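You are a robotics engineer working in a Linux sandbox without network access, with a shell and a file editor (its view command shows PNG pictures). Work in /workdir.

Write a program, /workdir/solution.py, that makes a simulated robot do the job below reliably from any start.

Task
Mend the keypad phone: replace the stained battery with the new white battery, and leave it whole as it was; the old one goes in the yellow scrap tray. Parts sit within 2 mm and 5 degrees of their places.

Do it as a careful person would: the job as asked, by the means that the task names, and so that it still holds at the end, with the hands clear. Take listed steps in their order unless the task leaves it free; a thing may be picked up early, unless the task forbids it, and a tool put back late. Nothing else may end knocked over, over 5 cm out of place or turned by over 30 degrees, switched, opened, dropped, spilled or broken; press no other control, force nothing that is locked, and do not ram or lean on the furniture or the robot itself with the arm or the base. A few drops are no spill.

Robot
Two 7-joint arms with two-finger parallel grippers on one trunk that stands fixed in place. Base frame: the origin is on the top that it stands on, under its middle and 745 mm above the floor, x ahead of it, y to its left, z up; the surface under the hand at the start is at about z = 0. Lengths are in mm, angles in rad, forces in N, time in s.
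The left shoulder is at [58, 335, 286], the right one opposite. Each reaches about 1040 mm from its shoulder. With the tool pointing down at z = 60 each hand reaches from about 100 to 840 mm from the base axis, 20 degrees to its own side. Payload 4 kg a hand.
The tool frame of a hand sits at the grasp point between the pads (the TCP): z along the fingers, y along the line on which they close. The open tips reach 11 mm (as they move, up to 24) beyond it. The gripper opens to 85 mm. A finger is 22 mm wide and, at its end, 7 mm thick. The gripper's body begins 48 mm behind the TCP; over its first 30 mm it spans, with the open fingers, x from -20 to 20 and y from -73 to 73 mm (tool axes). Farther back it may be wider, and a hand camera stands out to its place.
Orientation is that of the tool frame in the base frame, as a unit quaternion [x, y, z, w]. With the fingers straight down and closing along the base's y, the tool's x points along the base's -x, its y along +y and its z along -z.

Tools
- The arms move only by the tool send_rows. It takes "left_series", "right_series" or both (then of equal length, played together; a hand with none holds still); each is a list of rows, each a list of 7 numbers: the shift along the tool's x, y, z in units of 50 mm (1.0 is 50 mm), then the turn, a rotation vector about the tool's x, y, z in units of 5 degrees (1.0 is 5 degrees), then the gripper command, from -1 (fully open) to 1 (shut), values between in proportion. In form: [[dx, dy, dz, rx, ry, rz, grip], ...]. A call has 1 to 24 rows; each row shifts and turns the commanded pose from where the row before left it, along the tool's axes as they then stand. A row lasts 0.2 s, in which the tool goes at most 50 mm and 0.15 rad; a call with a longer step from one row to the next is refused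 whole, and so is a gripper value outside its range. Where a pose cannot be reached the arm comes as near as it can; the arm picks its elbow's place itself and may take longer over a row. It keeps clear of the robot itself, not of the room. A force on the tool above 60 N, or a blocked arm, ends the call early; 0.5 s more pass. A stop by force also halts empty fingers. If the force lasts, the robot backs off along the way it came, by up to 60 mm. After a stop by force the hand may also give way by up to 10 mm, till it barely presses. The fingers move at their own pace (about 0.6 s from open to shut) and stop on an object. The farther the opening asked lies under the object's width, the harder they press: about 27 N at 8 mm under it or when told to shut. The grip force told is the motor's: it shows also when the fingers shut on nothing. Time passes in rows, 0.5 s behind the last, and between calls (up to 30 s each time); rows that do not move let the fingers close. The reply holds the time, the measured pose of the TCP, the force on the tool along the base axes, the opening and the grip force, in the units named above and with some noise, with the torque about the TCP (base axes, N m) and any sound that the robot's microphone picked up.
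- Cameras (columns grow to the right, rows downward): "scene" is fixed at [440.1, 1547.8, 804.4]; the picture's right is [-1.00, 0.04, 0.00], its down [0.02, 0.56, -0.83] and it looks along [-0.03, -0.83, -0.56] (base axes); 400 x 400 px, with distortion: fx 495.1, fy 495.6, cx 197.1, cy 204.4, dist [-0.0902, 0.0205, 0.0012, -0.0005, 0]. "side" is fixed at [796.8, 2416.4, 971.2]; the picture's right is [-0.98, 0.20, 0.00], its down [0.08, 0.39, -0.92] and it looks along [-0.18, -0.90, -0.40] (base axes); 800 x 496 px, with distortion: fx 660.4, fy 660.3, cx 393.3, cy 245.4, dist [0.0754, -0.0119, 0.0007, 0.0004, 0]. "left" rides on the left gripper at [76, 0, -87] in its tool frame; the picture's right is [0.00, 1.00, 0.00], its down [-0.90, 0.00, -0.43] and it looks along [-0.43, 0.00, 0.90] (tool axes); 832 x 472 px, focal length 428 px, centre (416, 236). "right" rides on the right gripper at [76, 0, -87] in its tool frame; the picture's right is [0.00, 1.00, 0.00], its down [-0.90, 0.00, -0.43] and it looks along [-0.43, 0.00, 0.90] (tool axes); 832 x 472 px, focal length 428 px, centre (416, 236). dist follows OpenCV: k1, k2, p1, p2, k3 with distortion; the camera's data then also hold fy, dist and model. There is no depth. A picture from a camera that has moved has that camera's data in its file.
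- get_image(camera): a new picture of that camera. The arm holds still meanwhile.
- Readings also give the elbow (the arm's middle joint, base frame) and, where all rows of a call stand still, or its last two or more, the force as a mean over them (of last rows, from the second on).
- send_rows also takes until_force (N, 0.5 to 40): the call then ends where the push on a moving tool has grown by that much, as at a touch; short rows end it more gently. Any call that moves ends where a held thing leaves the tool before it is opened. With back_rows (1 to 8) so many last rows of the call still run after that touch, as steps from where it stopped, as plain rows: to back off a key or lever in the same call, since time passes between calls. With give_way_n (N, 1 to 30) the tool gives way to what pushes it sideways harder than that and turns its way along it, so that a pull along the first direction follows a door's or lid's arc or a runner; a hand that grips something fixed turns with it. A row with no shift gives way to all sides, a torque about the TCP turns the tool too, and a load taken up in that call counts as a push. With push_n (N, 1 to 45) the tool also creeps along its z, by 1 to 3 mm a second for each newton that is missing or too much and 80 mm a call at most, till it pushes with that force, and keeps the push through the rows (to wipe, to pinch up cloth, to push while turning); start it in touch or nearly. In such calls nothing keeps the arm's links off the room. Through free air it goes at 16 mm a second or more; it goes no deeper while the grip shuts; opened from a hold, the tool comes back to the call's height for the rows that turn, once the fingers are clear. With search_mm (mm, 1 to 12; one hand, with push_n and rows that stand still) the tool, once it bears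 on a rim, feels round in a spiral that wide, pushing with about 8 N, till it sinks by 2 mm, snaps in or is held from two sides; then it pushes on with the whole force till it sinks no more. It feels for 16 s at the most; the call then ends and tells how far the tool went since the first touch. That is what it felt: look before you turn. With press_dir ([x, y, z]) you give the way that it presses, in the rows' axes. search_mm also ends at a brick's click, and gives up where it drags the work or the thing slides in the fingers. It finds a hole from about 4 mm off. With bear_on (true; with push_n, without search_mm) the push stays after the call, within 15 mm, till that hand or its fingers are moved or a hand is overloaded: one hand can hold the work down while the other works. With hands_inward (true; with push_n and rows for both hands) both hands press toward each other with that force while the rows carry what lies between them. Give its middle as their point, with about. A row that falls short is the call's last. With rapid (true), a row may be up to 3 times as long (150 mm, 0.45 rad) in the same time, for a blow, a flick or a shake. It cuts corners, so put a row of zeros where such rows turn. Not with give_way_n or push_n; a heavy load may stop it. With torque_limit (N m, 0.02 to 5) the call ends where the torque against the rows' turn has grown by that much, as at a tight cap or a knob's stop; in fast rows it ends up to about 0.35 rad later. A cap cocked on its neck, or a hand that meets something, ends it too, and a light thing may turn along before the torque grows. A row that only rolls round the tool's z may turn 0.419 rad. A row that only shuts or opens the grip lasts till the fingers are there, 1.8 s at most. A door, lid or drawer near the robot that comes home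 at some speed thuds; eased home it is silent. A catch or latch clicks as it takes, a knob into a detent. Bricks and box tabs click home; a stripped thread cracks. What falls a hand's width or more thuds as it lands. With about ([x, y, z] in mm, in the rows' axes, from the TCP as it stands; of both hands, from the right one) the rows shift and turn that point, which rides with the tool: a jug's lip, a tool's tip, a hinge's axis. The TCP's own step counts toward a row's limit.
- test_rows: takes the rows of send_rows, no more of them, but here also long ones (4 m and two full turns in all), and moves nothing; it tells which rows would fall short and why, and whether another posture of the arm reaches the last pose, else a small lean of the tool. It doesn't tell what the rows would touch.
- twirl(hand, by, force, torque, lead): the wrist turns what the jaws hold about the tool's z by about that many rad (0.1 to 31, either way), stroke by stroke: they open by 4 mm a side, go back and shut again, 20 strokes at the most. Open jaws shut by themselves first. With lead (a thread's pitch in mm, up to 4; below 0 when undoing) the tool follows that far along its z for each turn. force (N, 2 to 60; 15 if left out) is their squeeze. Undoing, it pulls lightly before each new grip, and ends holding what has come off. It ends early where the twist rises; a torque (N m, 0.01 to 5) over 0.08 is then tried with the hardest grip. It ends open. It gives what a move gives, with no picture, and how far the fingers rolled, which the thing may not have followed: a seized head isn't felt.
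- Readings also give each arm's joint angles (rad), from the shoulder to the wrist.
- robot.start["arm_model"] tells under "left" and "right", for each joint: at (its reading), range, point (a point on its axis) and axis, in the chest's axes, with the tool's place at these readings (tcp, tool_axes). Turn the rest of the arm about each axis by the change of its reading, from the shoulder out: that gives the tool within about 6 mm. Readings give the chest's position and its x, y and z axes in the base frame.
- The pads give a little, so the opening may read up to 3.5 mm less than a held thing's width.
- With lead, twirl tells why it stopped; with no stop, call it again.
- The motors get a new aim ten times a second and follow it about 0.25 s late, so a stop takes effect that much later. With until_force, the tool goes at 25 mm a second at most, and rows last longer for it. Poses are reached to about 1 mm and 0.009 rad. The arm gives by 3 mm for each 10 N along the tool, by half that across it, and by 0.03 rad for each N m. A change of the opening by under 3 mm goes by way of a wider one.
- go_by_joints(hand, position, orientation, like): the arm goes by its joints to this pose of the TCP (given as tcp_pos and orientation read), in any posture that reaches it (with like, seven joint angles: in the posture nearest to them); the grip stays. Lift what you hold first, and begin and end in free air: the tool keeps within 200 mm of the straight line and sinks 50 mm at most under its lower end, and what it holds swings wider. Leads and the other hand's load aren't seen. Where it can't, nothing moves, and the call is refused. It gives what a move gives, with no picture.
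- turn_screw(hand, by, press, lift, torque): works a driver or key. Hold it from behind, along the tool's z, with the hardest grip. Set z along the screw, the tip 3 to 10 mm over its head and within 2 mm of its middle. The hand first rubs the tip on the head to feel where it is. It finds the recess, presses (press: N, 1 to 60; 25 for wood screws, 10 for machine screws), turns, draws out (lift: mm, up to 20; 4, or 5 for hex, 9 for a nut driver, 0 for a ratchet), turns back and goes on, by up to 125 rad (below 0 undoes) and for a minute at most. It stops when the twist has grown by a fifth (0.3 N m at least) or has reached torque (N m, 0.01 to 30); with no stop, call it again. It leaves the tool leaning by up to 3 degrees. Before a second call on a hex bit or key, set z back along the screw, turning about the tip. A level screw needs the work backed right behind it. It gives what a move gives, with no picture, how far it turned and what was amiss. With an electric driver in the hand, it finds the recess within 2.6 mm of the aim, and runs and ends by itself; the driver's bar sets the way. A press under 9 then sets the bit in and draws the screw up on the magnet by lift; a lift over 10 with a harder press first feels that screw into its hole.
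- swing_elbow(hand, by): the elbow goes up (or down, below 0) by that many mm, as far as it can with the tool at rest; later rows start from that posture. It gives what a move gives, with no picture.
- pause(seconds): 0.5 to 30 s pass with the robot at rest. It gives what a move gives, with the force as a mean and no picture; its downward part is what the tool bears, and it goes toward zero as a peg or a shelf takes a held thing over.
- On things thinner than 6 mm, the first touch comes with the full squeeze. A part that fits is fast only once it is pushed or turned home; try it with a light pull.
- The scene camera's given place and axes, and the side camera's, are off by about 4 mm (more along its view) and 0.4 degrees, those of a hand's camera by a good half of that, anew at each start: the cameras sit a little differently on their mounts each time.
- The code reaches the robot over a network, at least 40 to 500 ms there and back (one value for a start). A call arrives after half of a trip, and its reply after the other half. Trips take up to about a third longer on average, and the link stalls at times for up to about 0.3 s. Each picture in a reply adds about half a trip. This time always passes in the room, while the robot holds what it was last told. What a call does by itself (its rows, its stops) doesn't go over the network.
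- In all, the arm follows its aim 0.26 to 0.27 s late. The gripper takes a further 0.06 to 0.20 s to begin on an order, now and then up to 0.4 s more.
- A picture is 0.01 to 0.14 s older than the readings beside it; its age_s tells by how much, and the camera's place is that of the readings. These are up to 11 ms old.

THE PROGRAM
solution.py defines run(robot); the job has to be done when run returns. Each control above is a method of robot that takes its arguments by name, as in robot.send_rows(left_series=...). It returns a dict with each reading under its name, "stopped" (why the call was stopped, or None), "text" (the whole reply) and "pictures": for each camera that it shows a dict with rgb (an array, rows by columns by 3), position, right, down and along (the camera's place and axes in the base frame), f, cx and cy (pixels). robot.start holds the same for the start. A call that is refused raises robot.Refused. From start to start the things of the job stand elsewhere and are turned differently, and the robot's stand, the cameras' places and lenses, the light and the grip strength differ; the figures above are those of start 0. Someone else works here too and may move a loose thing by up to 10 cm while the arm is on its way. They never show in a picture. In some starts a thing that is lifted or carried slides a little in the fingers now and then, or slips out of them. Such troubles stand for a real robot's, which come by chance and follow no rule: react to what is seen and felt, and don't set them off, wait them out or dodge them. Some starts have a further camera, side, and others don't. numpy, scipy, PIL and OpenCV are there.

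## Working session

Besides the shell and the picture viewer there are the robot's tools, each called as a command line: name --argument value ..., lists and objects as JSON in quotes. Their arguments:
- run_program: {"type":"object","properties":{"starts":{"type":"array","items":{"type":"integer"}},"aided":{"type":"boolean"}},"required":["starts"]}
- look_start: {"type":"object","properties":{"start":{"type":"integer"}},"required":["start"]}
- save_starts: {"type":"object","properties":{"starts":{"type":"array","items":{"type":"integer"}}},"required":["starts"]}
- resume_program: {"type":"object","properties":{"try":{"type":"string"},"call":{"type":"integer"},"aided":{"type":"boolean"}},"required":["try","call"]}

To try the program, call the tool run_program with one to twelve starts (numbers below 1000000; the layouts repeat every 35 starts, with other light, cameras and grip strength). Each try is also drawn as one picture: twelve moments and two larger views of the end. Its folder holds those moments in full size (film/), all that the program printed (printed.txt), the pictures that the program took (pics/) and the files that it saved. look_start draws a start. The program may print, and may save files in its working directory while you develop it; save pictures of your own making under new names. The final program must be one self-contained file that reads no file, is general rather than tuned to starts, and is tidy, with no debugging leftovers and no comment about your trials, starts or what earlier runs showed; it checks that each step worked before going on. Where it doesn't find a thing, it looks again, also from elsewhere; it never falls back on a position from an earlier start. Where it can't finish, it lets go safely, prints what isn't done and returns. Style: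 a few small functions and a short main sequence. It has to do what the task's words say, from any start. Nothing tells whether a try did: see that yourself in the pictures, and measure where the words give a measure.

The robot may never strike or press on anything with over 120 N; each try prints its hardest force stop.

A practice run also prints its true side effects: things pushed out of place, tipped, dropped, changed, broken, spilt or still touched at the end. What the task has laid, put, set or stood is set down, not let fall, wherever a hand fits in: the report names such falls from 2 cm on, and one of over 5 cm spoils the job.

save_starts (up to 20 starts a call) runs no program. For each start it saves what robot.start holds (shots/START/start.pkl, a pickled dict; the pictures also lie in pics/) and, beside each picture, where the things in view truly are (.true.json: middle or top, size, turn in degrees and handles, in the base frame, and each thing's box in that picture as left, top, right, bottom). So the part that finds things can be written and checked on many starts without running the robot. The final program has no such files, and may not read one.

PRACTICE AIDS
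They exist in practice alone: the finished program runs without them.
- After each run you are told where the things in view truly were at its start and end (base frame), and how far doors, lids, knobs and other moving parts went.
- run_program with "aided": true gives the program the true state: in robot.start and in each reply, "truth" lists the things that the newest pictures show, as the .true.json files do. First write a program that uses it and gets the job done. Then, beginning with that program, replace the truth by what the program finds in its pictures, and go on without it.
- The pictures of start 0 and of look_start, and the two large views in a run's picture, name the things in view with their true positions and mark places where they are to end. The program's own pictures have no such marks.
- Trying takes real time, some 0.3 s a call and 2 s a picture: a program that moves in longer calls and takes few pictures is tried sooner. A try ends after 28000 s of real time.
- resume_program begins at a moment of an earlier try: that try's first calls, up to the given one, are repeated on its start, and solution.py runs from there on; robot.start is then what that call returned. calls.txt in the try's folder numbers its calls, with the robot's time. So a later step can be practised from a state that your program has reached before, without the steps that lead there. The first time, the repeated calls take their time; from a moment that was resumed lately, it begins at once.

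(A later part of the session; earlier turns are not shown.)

```bash
cd /workdir && cat build.sh && wc -l src/*.py && cat src/a_vision.py
```

```text
#!/bin/bash
cd /workdir
if [ "$1" = final ]; then cat src/a_vision.py src/b_job.py > solution.py; else cat src/a_vision.py src/b_job.py src/z_dev.py > solution.py; fi
python3 -c "import ast;ast.parse(open('solution.py').read())" && wc -l solution.py
  301 src/a_vision.py
  581 src/b_job.py
   26 src/y_beside.py
   24 src/y_drop.py
   10 src/y_flip.py
   39 src/y_lean.py
   34 src/y_many.py
   19 src/y_resume.py
   76 src/z_dev.py
 1110 total
"""Change the keypad phone's battery: cover off, old battery into the tray, new battery in, cover on.

Lengths are in mm, angles in rad, poses are 4 x 4 matrices in the base frame. A thing's pose has its
origin in the middle of its top face, z up and x toward its marked end (the lens, the contacts).
"""
from collections import namedtuple

import cv2
import numpy as np
from scipy.optimize import least_squares
from scipy.spatial.transform import Rotation

BLACK, GREY, WHITE = (30, 30, 30), (110, 110, 110), (200, 200, 200)
GOLD, BROWN, GREEN = (180, 145, 60), (60, 42, 28), (105, 135, 115)

# Marks on a thing's face: middle (x, y), half sizes, shape and colour.
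OVAL, BOX = 2, 20
LENS = [(40, 0, 4.9, 4.9, OVAL, WHITE), (40, 0, 3.3, 3.3, OVAL, BLACK)]
CONTACTS = [(22, 0, 4, 17, BOX, BLACK)] + [(24.5, y, 1.5, 1.3, BOX, GOLD) for y in (-13, -9, -5)]
STAINS = [(-12.8, 4.8, 10.5, 9.3, OVAL, BROWN), (-2.3, 8.3, 6, 5.3, OVAL, BROWN), (-12.7, 3, 3.7, 3, OVAL, GREEN)]

# tints: mixes of red, green and blue in which the thing is brighter than what it may lie on
# band: the length of the black band at a battery's contacts
Thing = namedtuple("Thing", "name length width height corner colour tints marks band", defaults=((), 0))
COVER = Thing("cover", 106, 46, 7, 8, (160, 45, 40), [(1, -1, 0)], LENS)
HOLDER = Thing("holder", 170, 90, 13, 8, BLACK, [(-.33, -.33, -.33)])
TRAY = Thing("tray", 110, 130, 28, 10, (170, 135, 25), [(0, 1, -1)])
NEW = Thing("white battery", 52, 34, 6, 1, WHITE, [(.4, .3, .3)], CONTACTS, 8)
OLD = Thing("stained battery", 52, 34, 6, 1, (115, 100, 68), [(0, 1, 0), (0, 1, -1), (0, -1, 1)], CONTACTS + STAINS, 8)

# Which of a pose's x, y, z, roll, pitch and yaw a fit may change.
FLAT, LEVEL, HELD, LOOSE = [0, 1, 5], [0, 1, 2, 5], [0, 1, 2, 4, 5], [0, 1, 2, 3, 4, 5]
# How far from the guess a fit looks for edges, round by round.
NEAR, FAR = (4, 2, 1), (8, 4, 2, 1)
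GRAIN = .4              # the size of a cell in a picture of a thing's print
CELL, BENCH = 2, 300    # the size of a cell in the map of the table, and the map's reach from the holder


def back_of(thing):
    """The plain face that shows when the thing lies upside down."""
    return thing._replace(marks=(), band=0)


# ---------------------------------------------------------------- geometry

def motion(x=0., y=0., z=0., roll=0., pitch=0., yaw=0.):
    pose = np.eye(4)
    pose[:3, :3] = Rotation.from_rotvec([roll, pitch, yaw]).as_matrix()
    pose[:3, 3] = x, y, z
    return pose


def between(a, b):
    """Shift and rotation vector that lead from pose a to pose b, in a's axes."""
    step = np.linalg.inv(a) @ b
    return np.r_[step[:3, 3], Rotation.from_matrix(step[:3, :3]).as_rotvec()]


def carry(pose, points):
    return points @ pose[:3, :3].T + pose[:3, 3]


def yaw_of(pose):
    return np.arctan2(pose[1, 0], pose[0, 0])


def tilt_of(pose):
    return np.arccos(np.clip(pose[2, 2], -1, 1))


def levelled(pose):
    return motion(*pose[:3, 3], yaw=yaw_of(pose))


def raised(pose, by):
    return motion(z=by) @ pose


def upturned(thing, pose):
    """The pose of the thing's other face."""
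    return pose @ motion(z=-thing.height, roll=np.pi)


def tip_reach(gap):
    """How far the fingertips stand beyond the TCP; they swing outward as they shut."""
    return np.interp(gap, [0, 34, 46, 60, 85], [24.2, 23.1, 21.6, 19., 10.8])


def tool_pose(reply, hand):
    turn = Rotation.from_quat(reply[hand + "_orientation"]).as_rotvec()
    return motion(*reply[hand + "_tcp_pos"], *turn)


# ---------------------------------------------------------------- seeing

class View:
    """One picture, white-balanced and free of distortion, with the place of its camera."""

    def __init__(self, reply, camera, mount=np.eye(4)):
        picture = reply["pictures"][camera]
        self.lens = np.array([[picture["f"], 0, picture["cx"]],
                              [0, picture.get("fy", picture["f"]), picture["cy"]], [0, 0, 1.]])
        rgb = np.array(picture["rgb"], np.float32)
        if "dist" in picture:
            rgb = cv2.undistort(rgb, self.lens, np.array(picture["dist"], float))
        some = rgb[::4, ::4].reshape(-1, 3) + 1
        grey = some[(some.min(1) > .55 * some.max(1)) & (some.mean(1) > np.median(some))]
        self.rgb = cv2.GaussianBlur(rgb, (0, 0), .7) * (128 / np.median(grey, 0))
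        self.camera = np.eye(4)
        self.camera[:3] = np.transpose([picture[key] for key in ("right", "down", "along", "position")])
        self.camera = self.camera @ mount
        if camera in ("left", "right"):
            self.tool, self.gap = tool_pose(reply, camera), reply[camera + "_finger_gap"]

    def project(self, points, mount=np.eye(4)):
        rays = carry(np.linalg.inv(self.camera @ mount), points) @ self.lens.T
        return rays[:, :2] / rays[:, 2:]

    def colours(self, pixels):
        return cv2.remap(self.rgb, np.float32(pixels), None, cv2.INTER_CUBIC, borderMode=cv2.BORDER_REPLICATE)

    def shows(self, points):
        """Which points lie in a hand camera's picture and not behind the fingers."""
        eye, ends = np.split(carry(np.linalg.inv(self.tool), np.vstack([self.camera[:3, 3], points])), [1])
        x, y, z = (eye + np.linspace(.1, 1, 60)[:, None, None] * (ends - eye)).T
        hidden = ((abs(x) < 13) & (abs(y) > self.gap / 2 - 2) & (z < tip_reach(self.gap) + 1)).any(1)
        pixels = self.project(points)
        return ~hidden & (pixels > 3).all(1) & (pixels < np.array(self.rgb.shape[1::-1]) - 4).all(1)

    def plan(self, image, frame, radius, step):
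        """The image seen from above, as it falls on the frame's xy plane; columns are x, rows y."""
        grid = np.array([[step, 0, -radius], [0, step, -radius], [0, 0, 0], [0, 0, 1.]])
        warp = self.lens @ (np.linalg.inv(self.camera) @ frame @ grid)[:3]
        cells = np.arange(int(2 * radius / step) + 1)
        plan = cv2.warpPerspective(image, warp, (len(cells),) * 2, flags=cv2.WARP_INVERSE_MAP | cv2.INTER_LINEAR)
        plan[np.add.outer(warp[2, 1] * cells, warp[2, 0] * cells) + warp[2, 2] < 1] = 0
        return plan


def tinted(rgb, thing):
    """The colours as the thing's tints, a channel for each; the stained battery's dull back goes by its hue instead."""
    if thing == back_of(OLD):
        return 100 * np.exp(-75 * np.var(np.log((rgb.clip(0) + 5) / np.float32(thing.colour)), -1, keepdims=True))
    return rgb @ np.float32(thing.tints).T


def outline(thing):
    """Points round the thing's tinted face, their outward normals and the depth of the wall below each."""
    back, front = -thing.length / 2, thing.length / 2 - thing.band
    radius, side = thing.corner, thing.width / 2 - thing.corner
    centres = np.array([[front - radius, side], [back + radius, side], [back + radius, -side], [front - radius, -side]])
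    marks = []
    for i in range(4):
        marks += [(*centres[i], (i + t) * np.pi / 2) for t in np.linspace(0, 1, radius // 2 + 2)[1:-1]]
        start, end = centres[i], centres[(i + 1) % 4]
        count = int(np.linalg.norm(end - start) * 5 / thing.width ** .8)
        marks += [(*point, (i + 1) * np.pi / 2) for point in np.linspace(start, end, count + 2)[1:-1]]
    x, y, angle = np.transpose(marks)
    normals = np.c_[np.cos(angle), np.sin(angle), 0 * angle]
    points = np.c_[x, y, 0 * x] + radius * normals
    walls = np.where((normals[:, 0] > .9) & (thing.band > 0), 0., thing.height)
    if thing.marks is LENS:
        x, y, radius = LENS[0][:3]
        angle = np.linspace(0, 2 * np.pi, 20, endpoint=False)
        ring = np.c_[np.cos(angle), np.sin(angle), 0 * angle]
        points = np.vstack([points, ring * radius + [x, y, 0]])
        normals, walls = np.vstack([normals, -ring]), np.r_[walls, 0 * angle]
    return points, normals, walls


def edges(view, thing, pose, reach):
    """Find the tint's steepest fall within reach (mm) of each visible outline point.

    Returns the points, the pixels found for them, the directions searched and each find's
    tolerance in pixels, which is wide where a wall shows and infinite where there is no edge.
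    """
    points, normals, walls = outline(thing)
    eye = carry(np.linalg.inv(pose), view.camera[None, :3, 3])
    tops = view.project(carry(pose, points))
    points[:, 2] -= walls * (((eye - points) * normals).sum(1) > 0)
    pixels = view.project(carry(pose, points))
    along = view.project(carry(pose, points + np.cross([0, 0, 1], normals))) - pixels
    scale = np.linalg.norm(along, axis=1, keepdims=True)
    across = along[:, ::-1] * [-1, 1] / scale
    span = max(3, reach * np.median(scale))
    offsets = np.arange(-span, span + .1, .25)
    samples = pixels[:, None] + offsets[:, None] * across[:, None]
    slope = cv2.GaussianBlur(4 * np.gradient(tinted(view.colours(samples), thing), axis=1), (9, 1), 2)
    fall = np.atleast_3d(-slope).max(2)
    peak = np.argmax(fall * (1 - .5 * (offsets / span) ** 2), 1)
    crest = np.clip(fall - .6 * fall[np.arange(len(peak)), peak, None], 1e-9, None)
    crest = crest * (abs(offsets - offsets[peak, None]) < 2)
    found = pixels + (crest @ offsets / crest.sum(1))[:, None] * across
    tolerance = np.where(fall.max(1) > 2.5, 1 + abs(((tops - pixels) * across).sum(1)), np.inf)
    seen = view.shows(carry(pose, points))
    return points[seen], found[seen], across[seen], tolerance[seen]


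def misses(view, pose, marks, mount=np.eye(4)):
    points, found, across, tolerance = marks
    return ((view.project(carry(pose, points), mount) - found) * across).sum(1) / tolerance


def fit(views, thing, pose, free, reaches=FAR):
    """Lay the thing's outline on its edges; returns the pose and the share of the outline that matches."""
    for reach in reaches:
        marks = [edges(view, thing, pose, reach) for view in views]
        if min(len(mark[0]) for mark in marks) < 20:
            return pose, 0.

        def moved(change):
            return pose @ motion(*(change @ np.eye(6)[free] * [1, 1, 1, .02, .02, .02]))

        def residuals(change):
            return np.concatenate([misses(v, moved(change), m) for v, m in zip(views, marks)] + [.1 * change])

        pose = moved(least_squares(residuals, np.zeros(len(free)), loss="cauchy", f_scale=reach / 2, ftol=1e-4).x)
    return pose, min(np.mean((abs(misses(v, pose, m)) < 1) & np.isfinite(m[3])) for v, m in zip(views, marks))


def painted(thing, step, margin):
    """A grid (x, y) over the thing's face and a margin round it, and the colours that belong there."""
    counts = (round((size / 2 + margin) / step) for size in (thing.length, thing.width))
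    x, y = np.meshgrid(*(step * np.arange(-count, count + 1) for count in counts))
    face = np.where(((abs(x) < thing.length / 2) & (abs(y) < thing.width / 2))[..., None], thing.colour, GREY)
    for mark_x, mark_y, half_x, half_y, shape, colour in thing.marks:
        face[((x - mark_x) / half_x) ** shape + ((y - mark_y) / half_y) ** shape < 1] = colour
    return x, y, np.float32(face)


def likeness(views, thing, pose, marks_only=False):
    """How well what the views show at this pose correlates with the thing's face."""
    x, y, face = painted(thing, 1, -1)
    used = (face != thing.colour).any(2) | (not marks_only)
    points = carry(pose, np.dstack([x, y, 0 * x])[used])
    seen = np.mean([view.colours(view.project(points)[None]) for view in views], 0)
    return np.corrcoef(face[used].ravel(), seen.ravel())[0, 1]


def right_way_round(views, thing, pose):
    """The pose, or the one turned half round on the same face, whichever has the marks where they show."""
    ways = [pose, pose @ motion(-thing.band, yaw=np.pi)]
    return max(ways, key=lambda way: likeness(views, thing, way, True)) if thing.marks else pose


def fine_print(view, thing, pose, margin=0):
    """The fine detail that the view shows on the thing's face and a margin round it, free of shadows."""
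    x, y, _ = painted(thing, GRAIN, margin - 1)
    pixels = view.project(carry(pose, np.dstack([x, y, 0 * x]).reshape(-1, 3))).reshape(*x.shape, 2)
    shade = np.log(view.colours(pixels).clip(0).mean(2) + 20)
    return shade - cv2.GaussianBlur(shade, (0, 0), 3)


def follow(view, thing, guess, known):
    """The pose near the guess at which the view shows the held thing's known print, or None."""
    def peak(pose, margin):
        scores = cv2.matchTemplate(fine_print(view, thing, pose, margin), known, cv2.TM_CCOEFF_NORMED)
        _, score, _, cell = cv2.minMaxLoc(scores)
        return score, pose @ motion(*np.multiply(cell, GRAIN) - margin)

    starts = [guess @ motion(z=z, pitch=pitch) for z in (-3, 0) for pitch in np.linspace(-.4, .4, 9)]
    _, pose = max((peak(start, 12) for start in starts), key=lambda find: find[0])
    probes = np.eye(6)[HELD] * [.2, .2, .2, .005, .005, .005]
    for _ in range(12):
        slopes = [fine_print(view, thing, pose @ motion(*probe)) - fine_print(view, thing, pose @ motion(*-probe))
                  for probe in probes]
        parts = np.reshape(slopes + [fine_print(view, thing, pose)], (len(probes) + 1, -1))
        *step, gain = np.linalg.lstsq(parts.T, known.ravel(), rcond=None)[0]
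        pose = pose @ motion(*2 * np.array(step) @ probes / max(gain, .3))
    return pose if peak(pose, 0)[0] > .75 else None


def search(views, thing, middle, radius, slack):
    """Level poses within radius of middle where two of the views look like the thing: the best, and the best elsewhere.

    Of the dull holder with its shiny clamps only the rim counts. The stained battery may be lighter
    or darker than its ground, so only its print counts.
    """
    def telling(plan):
        return 30 * np.tanh((plan - cv2.GaussianBlur(plan, (0, 0), 1.5)) / 3) if thing is HOLDER else plan

    step = max(thing.width / 20, radius / 250)
    template = telling(tinted(painted(thing, step, -1 if thing is OLD else 3 * step)[2], thing)[..., 0])
    template = (template - template.mean()) / template.std() / template.size
    images, finds = [tinted(view.rgb, thing)[..., 0] for view in views], []
    images = [image - np.median(image) for image in images]
    for yaw in np.radians(np.arange(0, 360 if thing.band else 180, 6)):
        frame, scores = motion(*middle, yaw=yaw), []
        for view, image in zip(views, images):
            plan = telling(view.plan(image, frame, radius, step))
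            mean, square = (cv2.blur(plan ** n, template.shape[::-1], borderType=cv2.BORDER_CONSTANT) for n in (1, 2))
            spread = np.sqrt(abs(square - mean ** 2) + 100)
            score = cv2.filter2D(plan, -1, template, borderType=cv2.BORDER_CONSTANT) / spread
            scores.append(.2 * score + .8 * cv2.dilate(score, np.ones((2 * round(slack / step) + 1,) * 2)))
        score = np.sort(scores, 0)[-2:].sum(0)
        for _ in range(2):
            _, peak, _, cell = cv2.minMaxLoc(score)
            finds.append((peak, frame @ motion(*np.multiply(cell, step) - radius)))
            cv2.circle(score, cell, round(thing.width / step), -2, cv2.FILLED)
    poses = [pose for _, pose in sorted(finds, key=lambda find: -find[0])]
    return poses[0], next(pose for pose in poses if np.linalg.norm((pose - poses[0])[:2, 3]) > .9 * thing.width)
```

```bash
cd /workdir && cat src/b_job.py
```

```text
def measure(views, thing, guess):
    """The thing's pose near the guess, or None where the views don't show it there; a level one is preferred."""
    best, least = None, 0
    for start, free, needed in ((levelled(guess), LEVEL, .65), (guess, LOOSE, .65 if views[1:] else .8)):
        for reaches in (NEAR, FAR):
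            pose, match = fit(views, thing, start, free, reaches) if least < 1 else (None, 0)
            if match > max(least, needed) and tilt_of(pose) < .8 and right_way_round(views, thing, pose) is pose:
                best, least = pose, match + .04
    return best if best is not None and np.linalg.norm(between(guess, best)[:2]) < 25 else None


def remeasure(views, thing, pose, leeway):
    """The thing's pose if it is still within leeway of this one; leaning on another thing, it may be half hidden."""
    seen = measure(views, thing, pose)
    if seen is not None and np.linalg.norm(between(pose, seen)[:2]) < leeway:
        return seen
    return (pose if seen is None else seen) if tilt_of(pose) > .08 else None


def stands(view, thing, pose, leeway):
    """Whether the view shows a big thing, which may be half hidden, within leeway of this pose."""
    (near, near_match), (far, far_match) = (fit([view], thing, pose, FLAT, reaches) for reaches in (NEAR, FAR))
    off = between(pose, far if far_match > near_match + .15 else near)
    return max(near_match, far_match) > .55 and np.linalg.norm(off[FLAT] * [1, 1, 150]) < leeway


def showing(views, thing, pose):
    return [view for view in views if view.shows(carry(pose, outline(thing)[0])).mean() > .7]


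def confirm(views, thing, guess):
    """The thing's pose near a rough guess if two views show its outline and its marks there, else None."""
    views = showing(views, thing, guess)
    if len(views) < 2:
        return None
    for start in [fit(views, thing, guess, LEVEL)[0]] + [guess @ motion(pitch=pitch) for pitch in (0, .45, -.45)]:
        pose = measure(views, thing, right_way_round(views, thing, start))
        if pose is None:
            continue
        if not thing.marks or likeness(views, thing, pose) > .7 and likeness(views, thing, pose, True) > .35:
            return pose
    return None


def recognise(views, thing, middle, radius):
    """The thing's pose within radius of middle and at about its height, or None."""
    for rise in (0, 18, -14):
        for guess in search(views, thing, middle + [0, 0, rise], radius, 4):
            pose = confirm(views, thing, guess)
            if pose is not None and -22 < pose[2, 3] - middle[2] < 35:
                return pose
    return None


def recognise_either_face(views, thing, middle, radius):
    """As recognise, for a thing that may also lie upside down; a back without a hue of its own needs more proof."""
    back = back_of(thing)
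    pose = recognise(views, back, middle, radius) if thing.marks else None
    if pose is not None:
        plain = [view for view in showing(views, back, pose)
                 if np.percentile(abs(fine_print(view, back, pose, -4)), 99.5) < .1]
        if plain and thing is OLD or len(plain) > 1 and fit(plain, back, pose, FLAT, (1,))[1] > .85:
            return upturned(thing, pose)
    return recognise(views, thing, middle, radius)


def calibrate(views, things, poses):
    """The hand camera's offset from its given place, and the things' poses, from views taken all round."""
    mount = np.eye(4)
    for reach in (8, 4, 2, 1, 1):
        marks = [[edges(view, thing, pose, reach) for view in views] for thing, pose in zip(things, poses)]

        def moved(change):
            return (motion(*change[:3], *change[3:6] * .01),
                    [pose @ motion(*c[:3], yaw=c[3] * .02) for pose, c in zip(poses, change[6:].reshape(-1, 4))])

        def residuals(change):
            offset, tried = moved(change)
            return np.concatenate([misses(view, pose, mark, offset) for pose, seen in zip(tried, marks)
                                   for view, mark in zip(views, seen)] + [.1 * change])

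        change = least_squares(residuals, np.zeros(6 + 4 * len(things)), loss="cauchy", f_scale=reach / 2, ftol=1e-4).x
        offset, poses = moved(change)
        mount = mount @ offset
        for view in views:
            view.camera = view.camera @ offset
    return mount, poses


def bare_table(views, holder):
    """A grid (x, y) in the holder's frame, and where the views show bare table on it."""
    x, y = np.meshgrid(*[np.arange(-BENCH, BENCH + 1, CELL)] * 2)
    beside = (np.maximum(abs(x) - HOLDER.length / 2, abs(y) - HOLDER.width / 2) // 15 == 1)
    bare = np.zeros(x.shape, bool)
    for view in views:
        plan = np.log(view.plan(view.rgb, raised(holder, -HOLDER.height), BENCH, CELL) + 5)
        off = plan - np.median(plan[beside], 0)
        relief = cv2.morphologyEx(plan.mean(2), cv2.MORPH_GRADIENT, np.ones((3, 3)))
        plain = (np.ptp(off, axis=2) < .22) & (abs(off.mean(2)) < .5) & (relief < .12)
        _, patches = cv2.connectedComponents(plain.astype(np.uint8), connectivity=4)
        bare |= plain & (patches == np.bincount(patches[beside & plain], minlength=1).argmax())
    return x, y, bare


def depth_in(patch):
    """How far inside the patch each cell of the grid lies."""
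    return CELL * cv2.distanceTransform(np.pad(patch, 1).astype(np.uint8), cv2.DIST_L2, 5)[1:-1, 1:-1]


def free_spot(views, holder, shoulder):
    """A pose on the bare table, beside the holder, with room for the cover and the fingers."""
    x, y, bare = bare_table(views, holder)
    room = cv2.erode(depth_in(bare), np.ones((1, 31)))
    inward = carry(np.linalg.inv(holder), shoulder[None])[0]
    worth = np.minimum(room, 70) - .05 * np.hypot(x, y) - .03 * np.hypot(x - inward[0], y - inward[1])
    best = worth.argmax()
    if room.flat[best] < 38:
        raise Unfinished("found no free place on the table for the cover")
    return holder @ motion(x.flat[best], y.flat[best], COVER.height - HOLDER.height)


def way_clear(views, holder, thing, pose):
    """The shift that takes a hemmed-in thing over bare table to where the fingers fit beside it."""
    x, y, bare = bare_table(views, holder)
    local = levelled(np.linalg.inv(holder) @ pose)
    own = (abs(carry(np.linalg.inv(local), np.dstack([x, y, 0 * x]))[..., :2])
           < [thing.length / 2 + 8, thing.width / 2 + 8]).all(2)
    bare = (bare | own) & ((abs(x) > HOLDER.length / 2) | (abs(y) > HOLDER.width / 2))
    rooms = depth_in(bare) - depth_in(~bare)
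    body = carry(local, outline(back_of(thing))[0])
    fingers = carry(local, np.array([[1, 1, 0], [1, -1, 0], [-1, 1, 0], [-1, -1, 0]]) * [12, thing.width / 2 + 14, 0])

    def room(points):
        return cv2.remap(rooms, np.float32(points[None, :, :2] + BENCH) / CELL, None, cv2.INTER_LINEAR).min()

    def worth(shift):
        on_the_way = min(room(body + share * shift) for share in (.25, .5, .75, 1)) - min(room(body), 0)
        return min(room(fingers + shift), 12) + 2 * min(on_the_way, 0) - .03 * np.linalg.norm(shift)

    ways = np.radians(np.arange(0, 360, 15)) + yaw_of(local)
    shifts = [far * np.array([np.cos(way), np.sin(way), 0]) for way in ways for far in (15, 30, 45, 60)]
    return holder[:3, :3] @ max(shifts, key=worth)


# ---------------------------------------------------------------- moving

BAY = motion(-9, 0, -1.5)       # the battery's top in the frame of the closed cover
CLAMPS = np.array([[x, y, 14] for x in (-40, 40) for y in (-27, 27)])    # the holder's side clamps, in its frame
OVERVIEW = 320                  # TCP height at which the hand clears everything on the bench
WRIST = 310                     # from the TCP to the wrist
FOLDED, STRETCHED = 255, 715    # the least and the most from shoulder to wrist
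GRIP_DEPTH = 5                  # fingertips under a gripped thing's top
SQUEEZE = 12                    # opening asked under a thing's width, for the full grip
NUDGES = [(0, 0)] * 3 + [(.8, 0), (-.8, 0), (0, .8), (0, -.8), (1.5, 0), (-1.5, 0), (0, 0)]


class Unfinished(Exception):
    """A step that could not be done."""


class Arm:
    """One arm with its gripper and camera."""

    def __init__(self, robot, hand):
        self.robot, self.hand = robot, hand
        self.shoulder = np.add(robot.start["chest position"], robot.start["arm_model"][hand]["point"][1])
        self.mount, self.opening, self.heard, self.readings = np.eye(4), 85, [], {}
        self.read(robot.start)
        self.aim = self.worksite = self.pose

    def read(self, reply):
        self.readings.update(reply)
        self.pose, self.gap = tool_pose(self.readings, self.hand), self.readings[self.hand + "_finger_gap"]
        if self.pose[2, 3] < 130:
            self.worksite = self.pose
        self.heard += [line for line in reply["text"].splitlines() if line.startswith("heard")]
        return self.readings

    def look(self):
        """A picture, taken once the arm has come to rest."""
        self.read(self.robot.pause(seconds=.5))
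        return View(self.read(self.robot.get_image(camera=self.hand)), self.hand, self.mount)

    def send(self, steps, **options):
        rows = [[*map(float, step / ([50] * 3 + [np.radians(5)] * 3)), 1 - 2 * self.opening / 85] for step in steps]
        return self.read(self.robot.send_rows(**{self.hand + "_series": rows}, **options))["stopped"]

    def open_to(self, opening):
        self.opening = opening
        if self.send([np.zeros(6)]):
            self.aim = self.pose

    def holds(self, thing):
        return self.opening == thing.width - SQUEEZE and abs(self.gap - thing.width) < 4

    def distance(self, goal):
        return np.abs(between(goal, self.pose)[:3]).max()

    def outward(self, place):
        return np.arctan2(*(place - self.shoulder)[1::-1])

    def stretch(self, pose):
        return np.linalg.norm(pose[:3, 3] - WRIST * pose[:3, 2] - self.shoulder)

    def attitude(self, pose):
        """Place, swing away from pointing down, and heading, which the wrist keeps within half a turn of outward."""
        swing = np.cross([0, 0, -1], pose[:3, 2]) / np.sinc(1 - tilt_of(pose) / np.pi)
        outward = self.outward(pose[:3, 3])
        heading = yaw_of(motion(0, 0, 0, *-swing) @ pose) - outward
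        return np.r_[pose[:3, 3], swing[:2], outward + (heading + np.pi) % (2 * np.pi) - np.pi]

    def path(self, goal, pace):
        start, end = self.attitude(self.aim), self.attitude(goal)
        shift, swing, turn = map(np.linalg.norm, np.split(end - start, [3, 5]))
        count = int(max(shift / pace, (swing + turn) / .14)) + 1
        stages = np.linspace(start, end, count + 1)
        return [pointing_down(motion(*stage[:5]) @ motion(yaw=stage[5])) for stage in stages]

    def move(self, goal, pace=35, **options):
        """Go straight to the goal at pace mm a row, or as near as the arm can; False if it was stopped on the way."""
        path = self.path(goal, pace)
        for first in range(0, len(path) - 1, 24):
            part = path[first:first + 25]
            stopped = self.send([between(a, b) for a, b in zip(part, part[1:])], **options)
            if stopped or np.linalg.norm(between(part[-1], self.pose) * [1, 1, 1, 150, 150, 150]) > 8:
                self.aim = self.pose
                return not stopped
        # The joints stick a little; after a slow move, the next one makes up half of what is left.
        self.aim = goal @ motion(*between(goal, self.pose) / 2) if pace < 5 else goal
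        return True

    def travel(self, goal, pace=35):
        """Go to the goal with the level part of the way at the greater of the two heights."""
        rise = goal[2, 3] - self.aim[2, 3]
        corner = raised(self.aim, rise) if rise > 0 else raised(goal, -rise)
        return (abs(rise) < 3 or self.move(corner, pace)) and self.move(goal, pace)

    def feel(self, goal, force=3, pace=1.5):
        """Creep to the goal; False if something was touched first."""
        return self.move(goal, pace, until_force=force)

    def settle(self, goal):
        for _ in range(5):
            if self.distance(goal) < .7 or not self.feel(goal, 5):
                break


def pointing_down(pose, pitch=0.):
    """The tool pose at this place with its camera toward the pose's x; pitch leans the wrist away from it."""
    return pose @ motion(pitch=-pitch) @ motion(roll=np.pi)


def grip_pose(arm, thing, pose, lean=None):
    """Where the tool grips the thing's long sides; if no lean is given, it leans as far as it must to reach."""
    if lean is not None:
        tips = motion(-np.clip(20 * lean, -8, 8), 0, 11 * np.sin(abs(lean)) - GRIP_DEPTH)
        return pointing_down(pose @ tips, lean) @ motion(z=-tip_reach(thing.width))
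    grips = [grip_pose(arm, thing, pose, np.radians(lean)) for lean in sorted(range(-40, 41, 2), key=abs)]
    return min(grips, key=lambda grip: max(0, FOLDED - arm.stretch(grip), arm.stretch(raised(grip, 50)) - STRETCHED))


def off_the_clamps(holder, thing, pose):
    """The least shift of the grip along the thing that keeps both fingers off the holder's side clamps."""
    x, y, _ = carry(np.linalg.inv(pose) @ holder, CLAMPS).T
    in_the_way = x[abs(abs(y) - thing.width / 2 - 6) < 13]
    shifts = sorted(range(-21, 22), key=abs)
    return motion(next((shift for shift in shifts if all(abs(in_the_way - shift) > 20)), 0))


# ---------------------------------------------------------------- the job

class Job:
    """The repair, with what is known of the bench so far."""

    def __init__(self, robot):
        views = [View(robot.start, camera) for camera in robot.start["pictures"]]
        self.guess = search(views, COVER, (450, 0, 38), 900, 12)[0]
        hands = ("left", "right") if self.guess[1, 3] > 0 else ("right", "left")
        self.arm, self.idle = (Arm(robot, hand) for hand in hands)
        x, y, z = self.idle.shoulder - self.idle.pose[:3, 3]
        self.out_of_the_way = motion(x / 3, y / 3, z + 100) @ self.idle.pose

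    def viewpoints(self, middle, close):
        """Tool poses to look from: close over the middle if asked, then high and round about it."""
        arm = self.arm
        frame = motion(*middle[:2], yaw=arm.outward(middle))
        poses = [pointing_down(frame @ motion(z=170, yaw=turn), .05) for turn in (-.8, .8, 0) if close]
        for ahead, aside in ((-60, 0), (40, 0), (-10, 90), (-10, -90), (-160, 90), (-160, -90), (130, 90), (130, -90)):
            poses.append(pointing_down(frame @ motion(ahead, aside, OVERVIEW), .35))
        for pose in poses:
            while arm.stretch(pose) > STRETCHED:
                pose = motion(*.05 * (arm.shoulder - pose[:3, 3])[:2]) @ pose
            yield pose

    def find(self, thing, middle, radius, close=False):
        views, finder = [], recognise_either_face if close else recognise
        for viewpoint in self.viewpoints(middle, close):
            self.arm.travel(viewpoint)
            views = views[-2:] + [self.arm.look()]
            pose = finder(views, thing, middle, radius) if len(views) > 1 else None
            if pose is not None:
                return pose
        raise Unfinished(f"could not find the {thing.name}")

    def find_again(self, thing, last_place):
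        print(f"looking for the {thing.name} again")
        return self.find(thing, np.r_[last_place[:2, 3], self.table + max(thing.height, 20)], 180, True)

    def overview(self):
        views = []
        for ahead in (100, 40, -30, -100):
            self.arm.travel(pointing_down(self.holder @ motion(ahead, 0, OVERVIEW - self.holder[2, 3]), .35))
            views.append(self.arm.look())
        return views

    def survey(self):
        """Find the phone, the tray and the new battery, and true up the hand camera on the phone."""
        arm, middle = self.arm, self.guess[:3, 3]
        arm.move(raised(arm.aim, max(0, OVERVIEW - arm.aim[2, 3])))
        for _ in range(3):
            cover = levelled(self.find(COVER, middle, 350))
            views = []
            for height, turn, pitch in ((120, 0, .4), (85, .9, 0), (85, -.9, 0), (70, 0, -.25), (60, 0, .1)):
                arm.travel(pointing_down(cover @ motion(z=height, yaw=turn), pitch))
                views.append(arm.look())
            mount, poses = calibrate(views, (COVER, HOLDER), (cover, raised(cover, -25)))
            if fit(views, COVER, poses[0], FLAT, (1,))[1] > .7 and np.abs(mount[:3, 3]).max() < 12:
                break
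        else:
            raise Unfinished("could not measure the phone")
        arm.mount = arm.mount @ mount
        self.cover, self.holder = poses
        self.cover_seat = np.linalg.inv(self.holder) @ self.cover
        self.table = self.holder[2, 3] - HOLDER.height
        views = self.overview()
        self.spot = free_spot(views, self.holder, arm.shoulder)
        self.tray, self.new = (self.sight(views, thing, height) for thing, height in ((TRAY, 28), (NEW, 19)))

    def sight(self, views, thing, height):
        middle = np.r_[self.holder[:2, 3], self.table + height]
        pose = recognise(views, thing, middle, 400)
        return self.find(thing, middle, 450) if pose is None else pose

    def locate(self, thing, guess):
        pose = measure([self.arm.look()], thing, guess)
        return self.find_again(thing, guess) if pose is None else pose

    def close_in(self, thing, pose, shift, lean):
        """Bring the open fingers round the thing, looking on the way; its pose, or None if it isn't there."""
        arm, views = self.arm, []
        arm.travel(grip_pose(arm, thing, pose @ shift @ motion(z=50), lean))
        for height, pace, leeway in ((14, 4.5, 25), (0, 2.5, 3)):
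            views.append(arm.look())
            pose = remeasure(views, thing, pose, leeway)
            if pose is None:
                return None
            if not arm.feel(grip_pose(arm, thing, pose @ shift @ motion(z=height), lean), 4, pace):
                break
        arm.settle(grip_pose(arm, thing, pose @ shift, lean))
        view = arm.look()
        self.print = fine_print(view, thing, pose)
        return None if remeasure([view], thing, pose, 3) is None else pose

    def still_holds(self, thing):
        if not self.arm.holds(thing):
            print(f"the {thing.name} slipped out of the fingers")
        return self.arm.holds(thing)

    def lift(self, thing, pose):
        """Lift the gripped thing just over the phone; its pose in the tool's frame, or None if it slips out."""
        arm = self.arm
        held = np.linalg.inv(arm.pose) @ pose
        arm.feel(raised(arm.aim, 7), 20, 2)
        arm.move(raised(arm.aim, max(3, self.carry_height(thing) - (arm.aim @ held)[2, 3])), 12)
        return held if self.still_holds(thing) else None

    def drag_clear(self, thing, pose):
        """Slide a hemmed-in thing to where the fingers fit beside it, with the shut fingertips on its top."""
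        arm = self.arm
        shift = way_clear(self.overview(), self.holder, thing, pose)
        tips = grip_pose(arm, thing, levelled(pose)) @ motion(z=tip_reach(thing.width) - tip_reach(0) - GRIP_DEPTH)
        arm.travel(raised(tips, 20))
        arm.open_to(0)
        if not arm.feel(raised(tips, -10), 3, 2.5):
            arm.move(motion(*shift) @ arm.aim, 2.5, push_n=4)
            arm.aim = arm.pose
        arm.move(raised(arm.aim, 30), 10)

    def pick(self, thing, pose, lean=None):
        """Take the thing; its pose in the tool's frame, or None.

        Where the fingers meet something beside it they close in on it, and failing that drag it clear for the next try.
        """
        arm, shift = self.arm, off_the_clamps(self.holder, thing, pose)
        wide, *narrower = (14, 7, 2) if tilt_of(pose) < .15 else (7, 2)
        arm.open_to(thing.width + wide)
        pose = self.origin = self.close_in(thing, pose, shift, lean)
        if pose is None:
            return None
        grip = grip_pose(arm, thing, pose @ shift, lean)
        for play in narrower:
            if arm.distance(grip) > 2:
                arm.open_to(thing.width + play)
                arm.settle(grip)
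        if arm.distance(grip) < 3:
            arm.open_to(thing.width - SQUEEZE)
            if arm.holds(thing):
                return self.lift(thing, pose)
            arm.open_to(arm.gap + 4)
        self.drag_clear(thing, pose)
        return None

    def carry_height(self, thing):
        return (self.holder @ self.cover_seat)[2, 3] + 9 + thing.height

    def bring(self, thing, held, place):
        """Carry the held thing to over the place; False if it was lost on the way."""
        goal = raised(place, self.carry_height(thing) - place[2, 3]) @ np.linalg.inv(held)
        for _ in range(2):
            if self.arm.holds(thing) and self.arm.travel(goal, 20):
                break
        return self.still_holds(thing)

    def set_down(self, thing, goal):
        """Lower the tool toward the goal till the thing bears on something, and let go."""
        arm = self.arm
        if arm.aim[2, 3] < goal[2, 3] + 10 or arm.feel(raised(goal, 7), 3, 4.5):
            arm.feel(raised(goal, -8))
        self.let_go(thing)

    def let_go(self, thing):
        self.arm.open_to(thing.width + 12)
        self.arm.move(raised(self.arm.aim, 40), 15)

    def find_holder(self):
        """Look for the holder anew, and take over its place if it has been moved."""
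        views = self.overview()
        pose = confirm(views, HOLDER, self.holder)
        pose = levelled(self.sight(views, HOLDER, HOLDER.height) if pose is None else pose)
        pose = min(pose, pose @ motion(yaw=np.pi), key=lambda way: abs(between(self.holder, way)[5]))
        if np.linalg.norm(between(self.holder, pose)[FLAT] * [1, 1, 50]) > 1.5:
            self.holder = raised(pose, self.holder[2, 3] - pose[2, 3])

    def in_hand(self, view, thing, held):
        """The held thing's pose in the tool's frame as the view shows it, since it may have slid."""
        guess = view.tool @ held
        pose = measure([view], thing, guess) if thing is COVER else follow(view, thing, guess, self.print)
        return held if pose is None else np.linalg.inv(view.tool) @ pose

    def press_in(self, thing, held, seat):
        """Lower the held thing into its seat, trying a little to each side, and let go; True if it was pressed home."""
        arm = self.arm
        for nudge in NUDGES:
            view = arm.look()
            if not self.still_holds(thing):
                return False
            held = self.in_hand(view, thing, held)
            goal = seat @ motion(*nudge) @ np.linalg.inv(held)
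            arm.feel(raised(goal, 10), 3, 2.5) and arm.feel(raised(goal, 7.5)) and arm.feel(raised(goal, -2), 3, 1)
            sunk = arm.pose[2, 3] - goal[2, 3] < 3.4
            if sunk:
                arm.feel(raised(goal, -7), 12, 1)
                break
            arm.move(raised(arm.aim, 6), 2)
        if arm.holds(thing):
            self.set_down(thing, arm.aim)
        return sunk

    def insert(self, thing, held, seat):
        """Fit the held thing into its seat (in the holder's frame); True if it sits there."""
        seat = self.holder @ seat
        if not self.bring(thing, held, seat):
            return False
        if not stands(self.arm.look(), HOLDER, self.holder, 2.5):
            self.lay(thing, held, self.origin)
        elif self.press_in(thing, held, seat) and self.is_seated(thing, seat):
            return True
        self.find_holder()
        return False

    def is_seated(self, thing, seat):
        pose = measure([self.arm.look()], thing, seat)
        if pose is None:
            return False
        off = between(seat, pose)
        return np.linalg.norm(off[:2]) < 1.8 and off[2] < 1.8 and np.linalg.norm(off[3:]) < .04

    def lay(self, thing, held, place):
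        if self.bring(thing, held, place):
            self.set_down(thing, place @ np.linalg.inv(held))
            return True
        return False

    def turn_over(self, thing, pose):
        """Right a part that lies upside down: stand it on end on the table, past upright, and let it tip over."""
        arm, back = self.arm, back_of(thing)
        spot = self.spot if thing is COVER else raised(self.cover, thing.height)
        # The wrist leans across the arm's reach, on the side away from the phone.
        outward = arm.outward(self.spot[:3, 3])
        side = np.sign(np.sin(outward - arm.outward(self.holder[:3, 3])))
        spot = motion(*spot[:3, 3], yaw=outward - side * np.pi / 2)
        self.idle.move(self.out_of_the_way)
        held = self.pick(back, upturned(thing, pose))
        if held is not None and self.lay(back, held, spot):
            held = self.pick(back, spot, np.radians(60))
            if held is not None:
                foot = spot @ motion(thing.length / 2 - 9, 0, -thing.height, yaw=np.pi)
                goal = foot @ motion(pitch=np.radians(110)) @ motion(-thing.length / 2) @ np.linalg.inv(held)
                arm.travel(raised(goal, 25), 20)
                self.set_down(back, goal)

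    def transfer(self, thing, pose, put):
        """Pick the thing and put it, anew from wherever it ends up, till put says that it is in place."""
        for _ in range(12):
            upside_down = pose[2, 2] < 0
            if upside_down and thing is not OLD:
                self.turn_over(thing, pose)
            else:
                held = self.pick(back_of(thing), upturned(thing, pose)) if upside_down else self.pick(thing, pose)
                if held is not None and put(held):
                    return
            pose = self.find_again(thing, self.arm.worksite)
        raise Unfinished(f"could not put the {thing.name} in its place")

    def lay_cover_aside(self, held):
        if not self.lay(COVER, held, self.spot):
            return False
        self.cover = self.locate(COVER, self.spot)
        return self.cover[2, 3] < self.table + COVER.height + 4

    def scrap_old(self, held):
        place = motion(*self.tray[:2, 3], self.table + 4 + OLD.height, yaw=yaw_of(self.arm.aim @ held))
        if not self.bring(OLD, held, place):
            battery = self.find_again(OLD, self.arm.worksite)
        elif stands(self.arm.look(), TRAY, self.tray, 12):
            self.set_down(OLD, place @ np.linalg.inv(held))
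            battery = self.locate(OLD, place)
        else:
            self.lay(OLD, held, self.origin)
            self.tray = levelled(self.find_again(TRAY, self.tray))
            return False
        self.tray = levelled(self.locate(TRAY, self.tray))
        x, y, z = between(self.tray, battery)[:3]
        return abs(x) < TRAY.length / 2 and abs(y) < TRAY.width / 2 and z < -10

    def fit_new(self, held):
        return self.insert(NEW, held, self.cover_seat @ BAY)

    def fit_cover(self, held):
        self.arm.heard.clear()
        seated = self.insert(COVER, held, self.cover_seat)
        latch = [sound for sound in self.arm.heard if "snap" in sound or "pop" in sound]
        return seated and bool(latch) and latch[-1].rfind("snap") > latch[-1].rfind("pop")

    def withdraw(self):
        """Set down whatever is still held and take the hand clear."""
        arm = self.arm
        for thing in (COVER, NEW):
            if arm.holds(thing):
                self.set_down(thing, raised(arm.aim, 25 - arm.aim[2, 3]))
        arm.move(raised(arm.aim, max(0, 180 - arm.aim[2, 3])))
        arm.open_to(85)


def run(robot):
    job = Job(robot)
    steps = [("find the phone and the parts", job.survey),
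             ("take the cover off", lambda: job.transfer(COVER, job.cover, job.lay_cover_aside)),
             ("put the stained battery in the tray",
              lambda: job.transfer(OLD, job.holder @ job.cover_seat @ BAY, job.scrap_old)),
             ("fit the white battery", lambda: job.transfer(NEW, job.new, job.fit_new)),
             ("snap the cover on", lambda: job.transfer(COVER, job.cover, job.fit_cover))]
    try:
        while steps:
            steps[0][1]()
            print("done:", steps.pop(0)[0])
    except (Unfinished, robot.Refused) as reason:
        print(f"stopped: {reason}; not done: " + ", ".join(name for name, _ in steps))
    job.withdraw()
```

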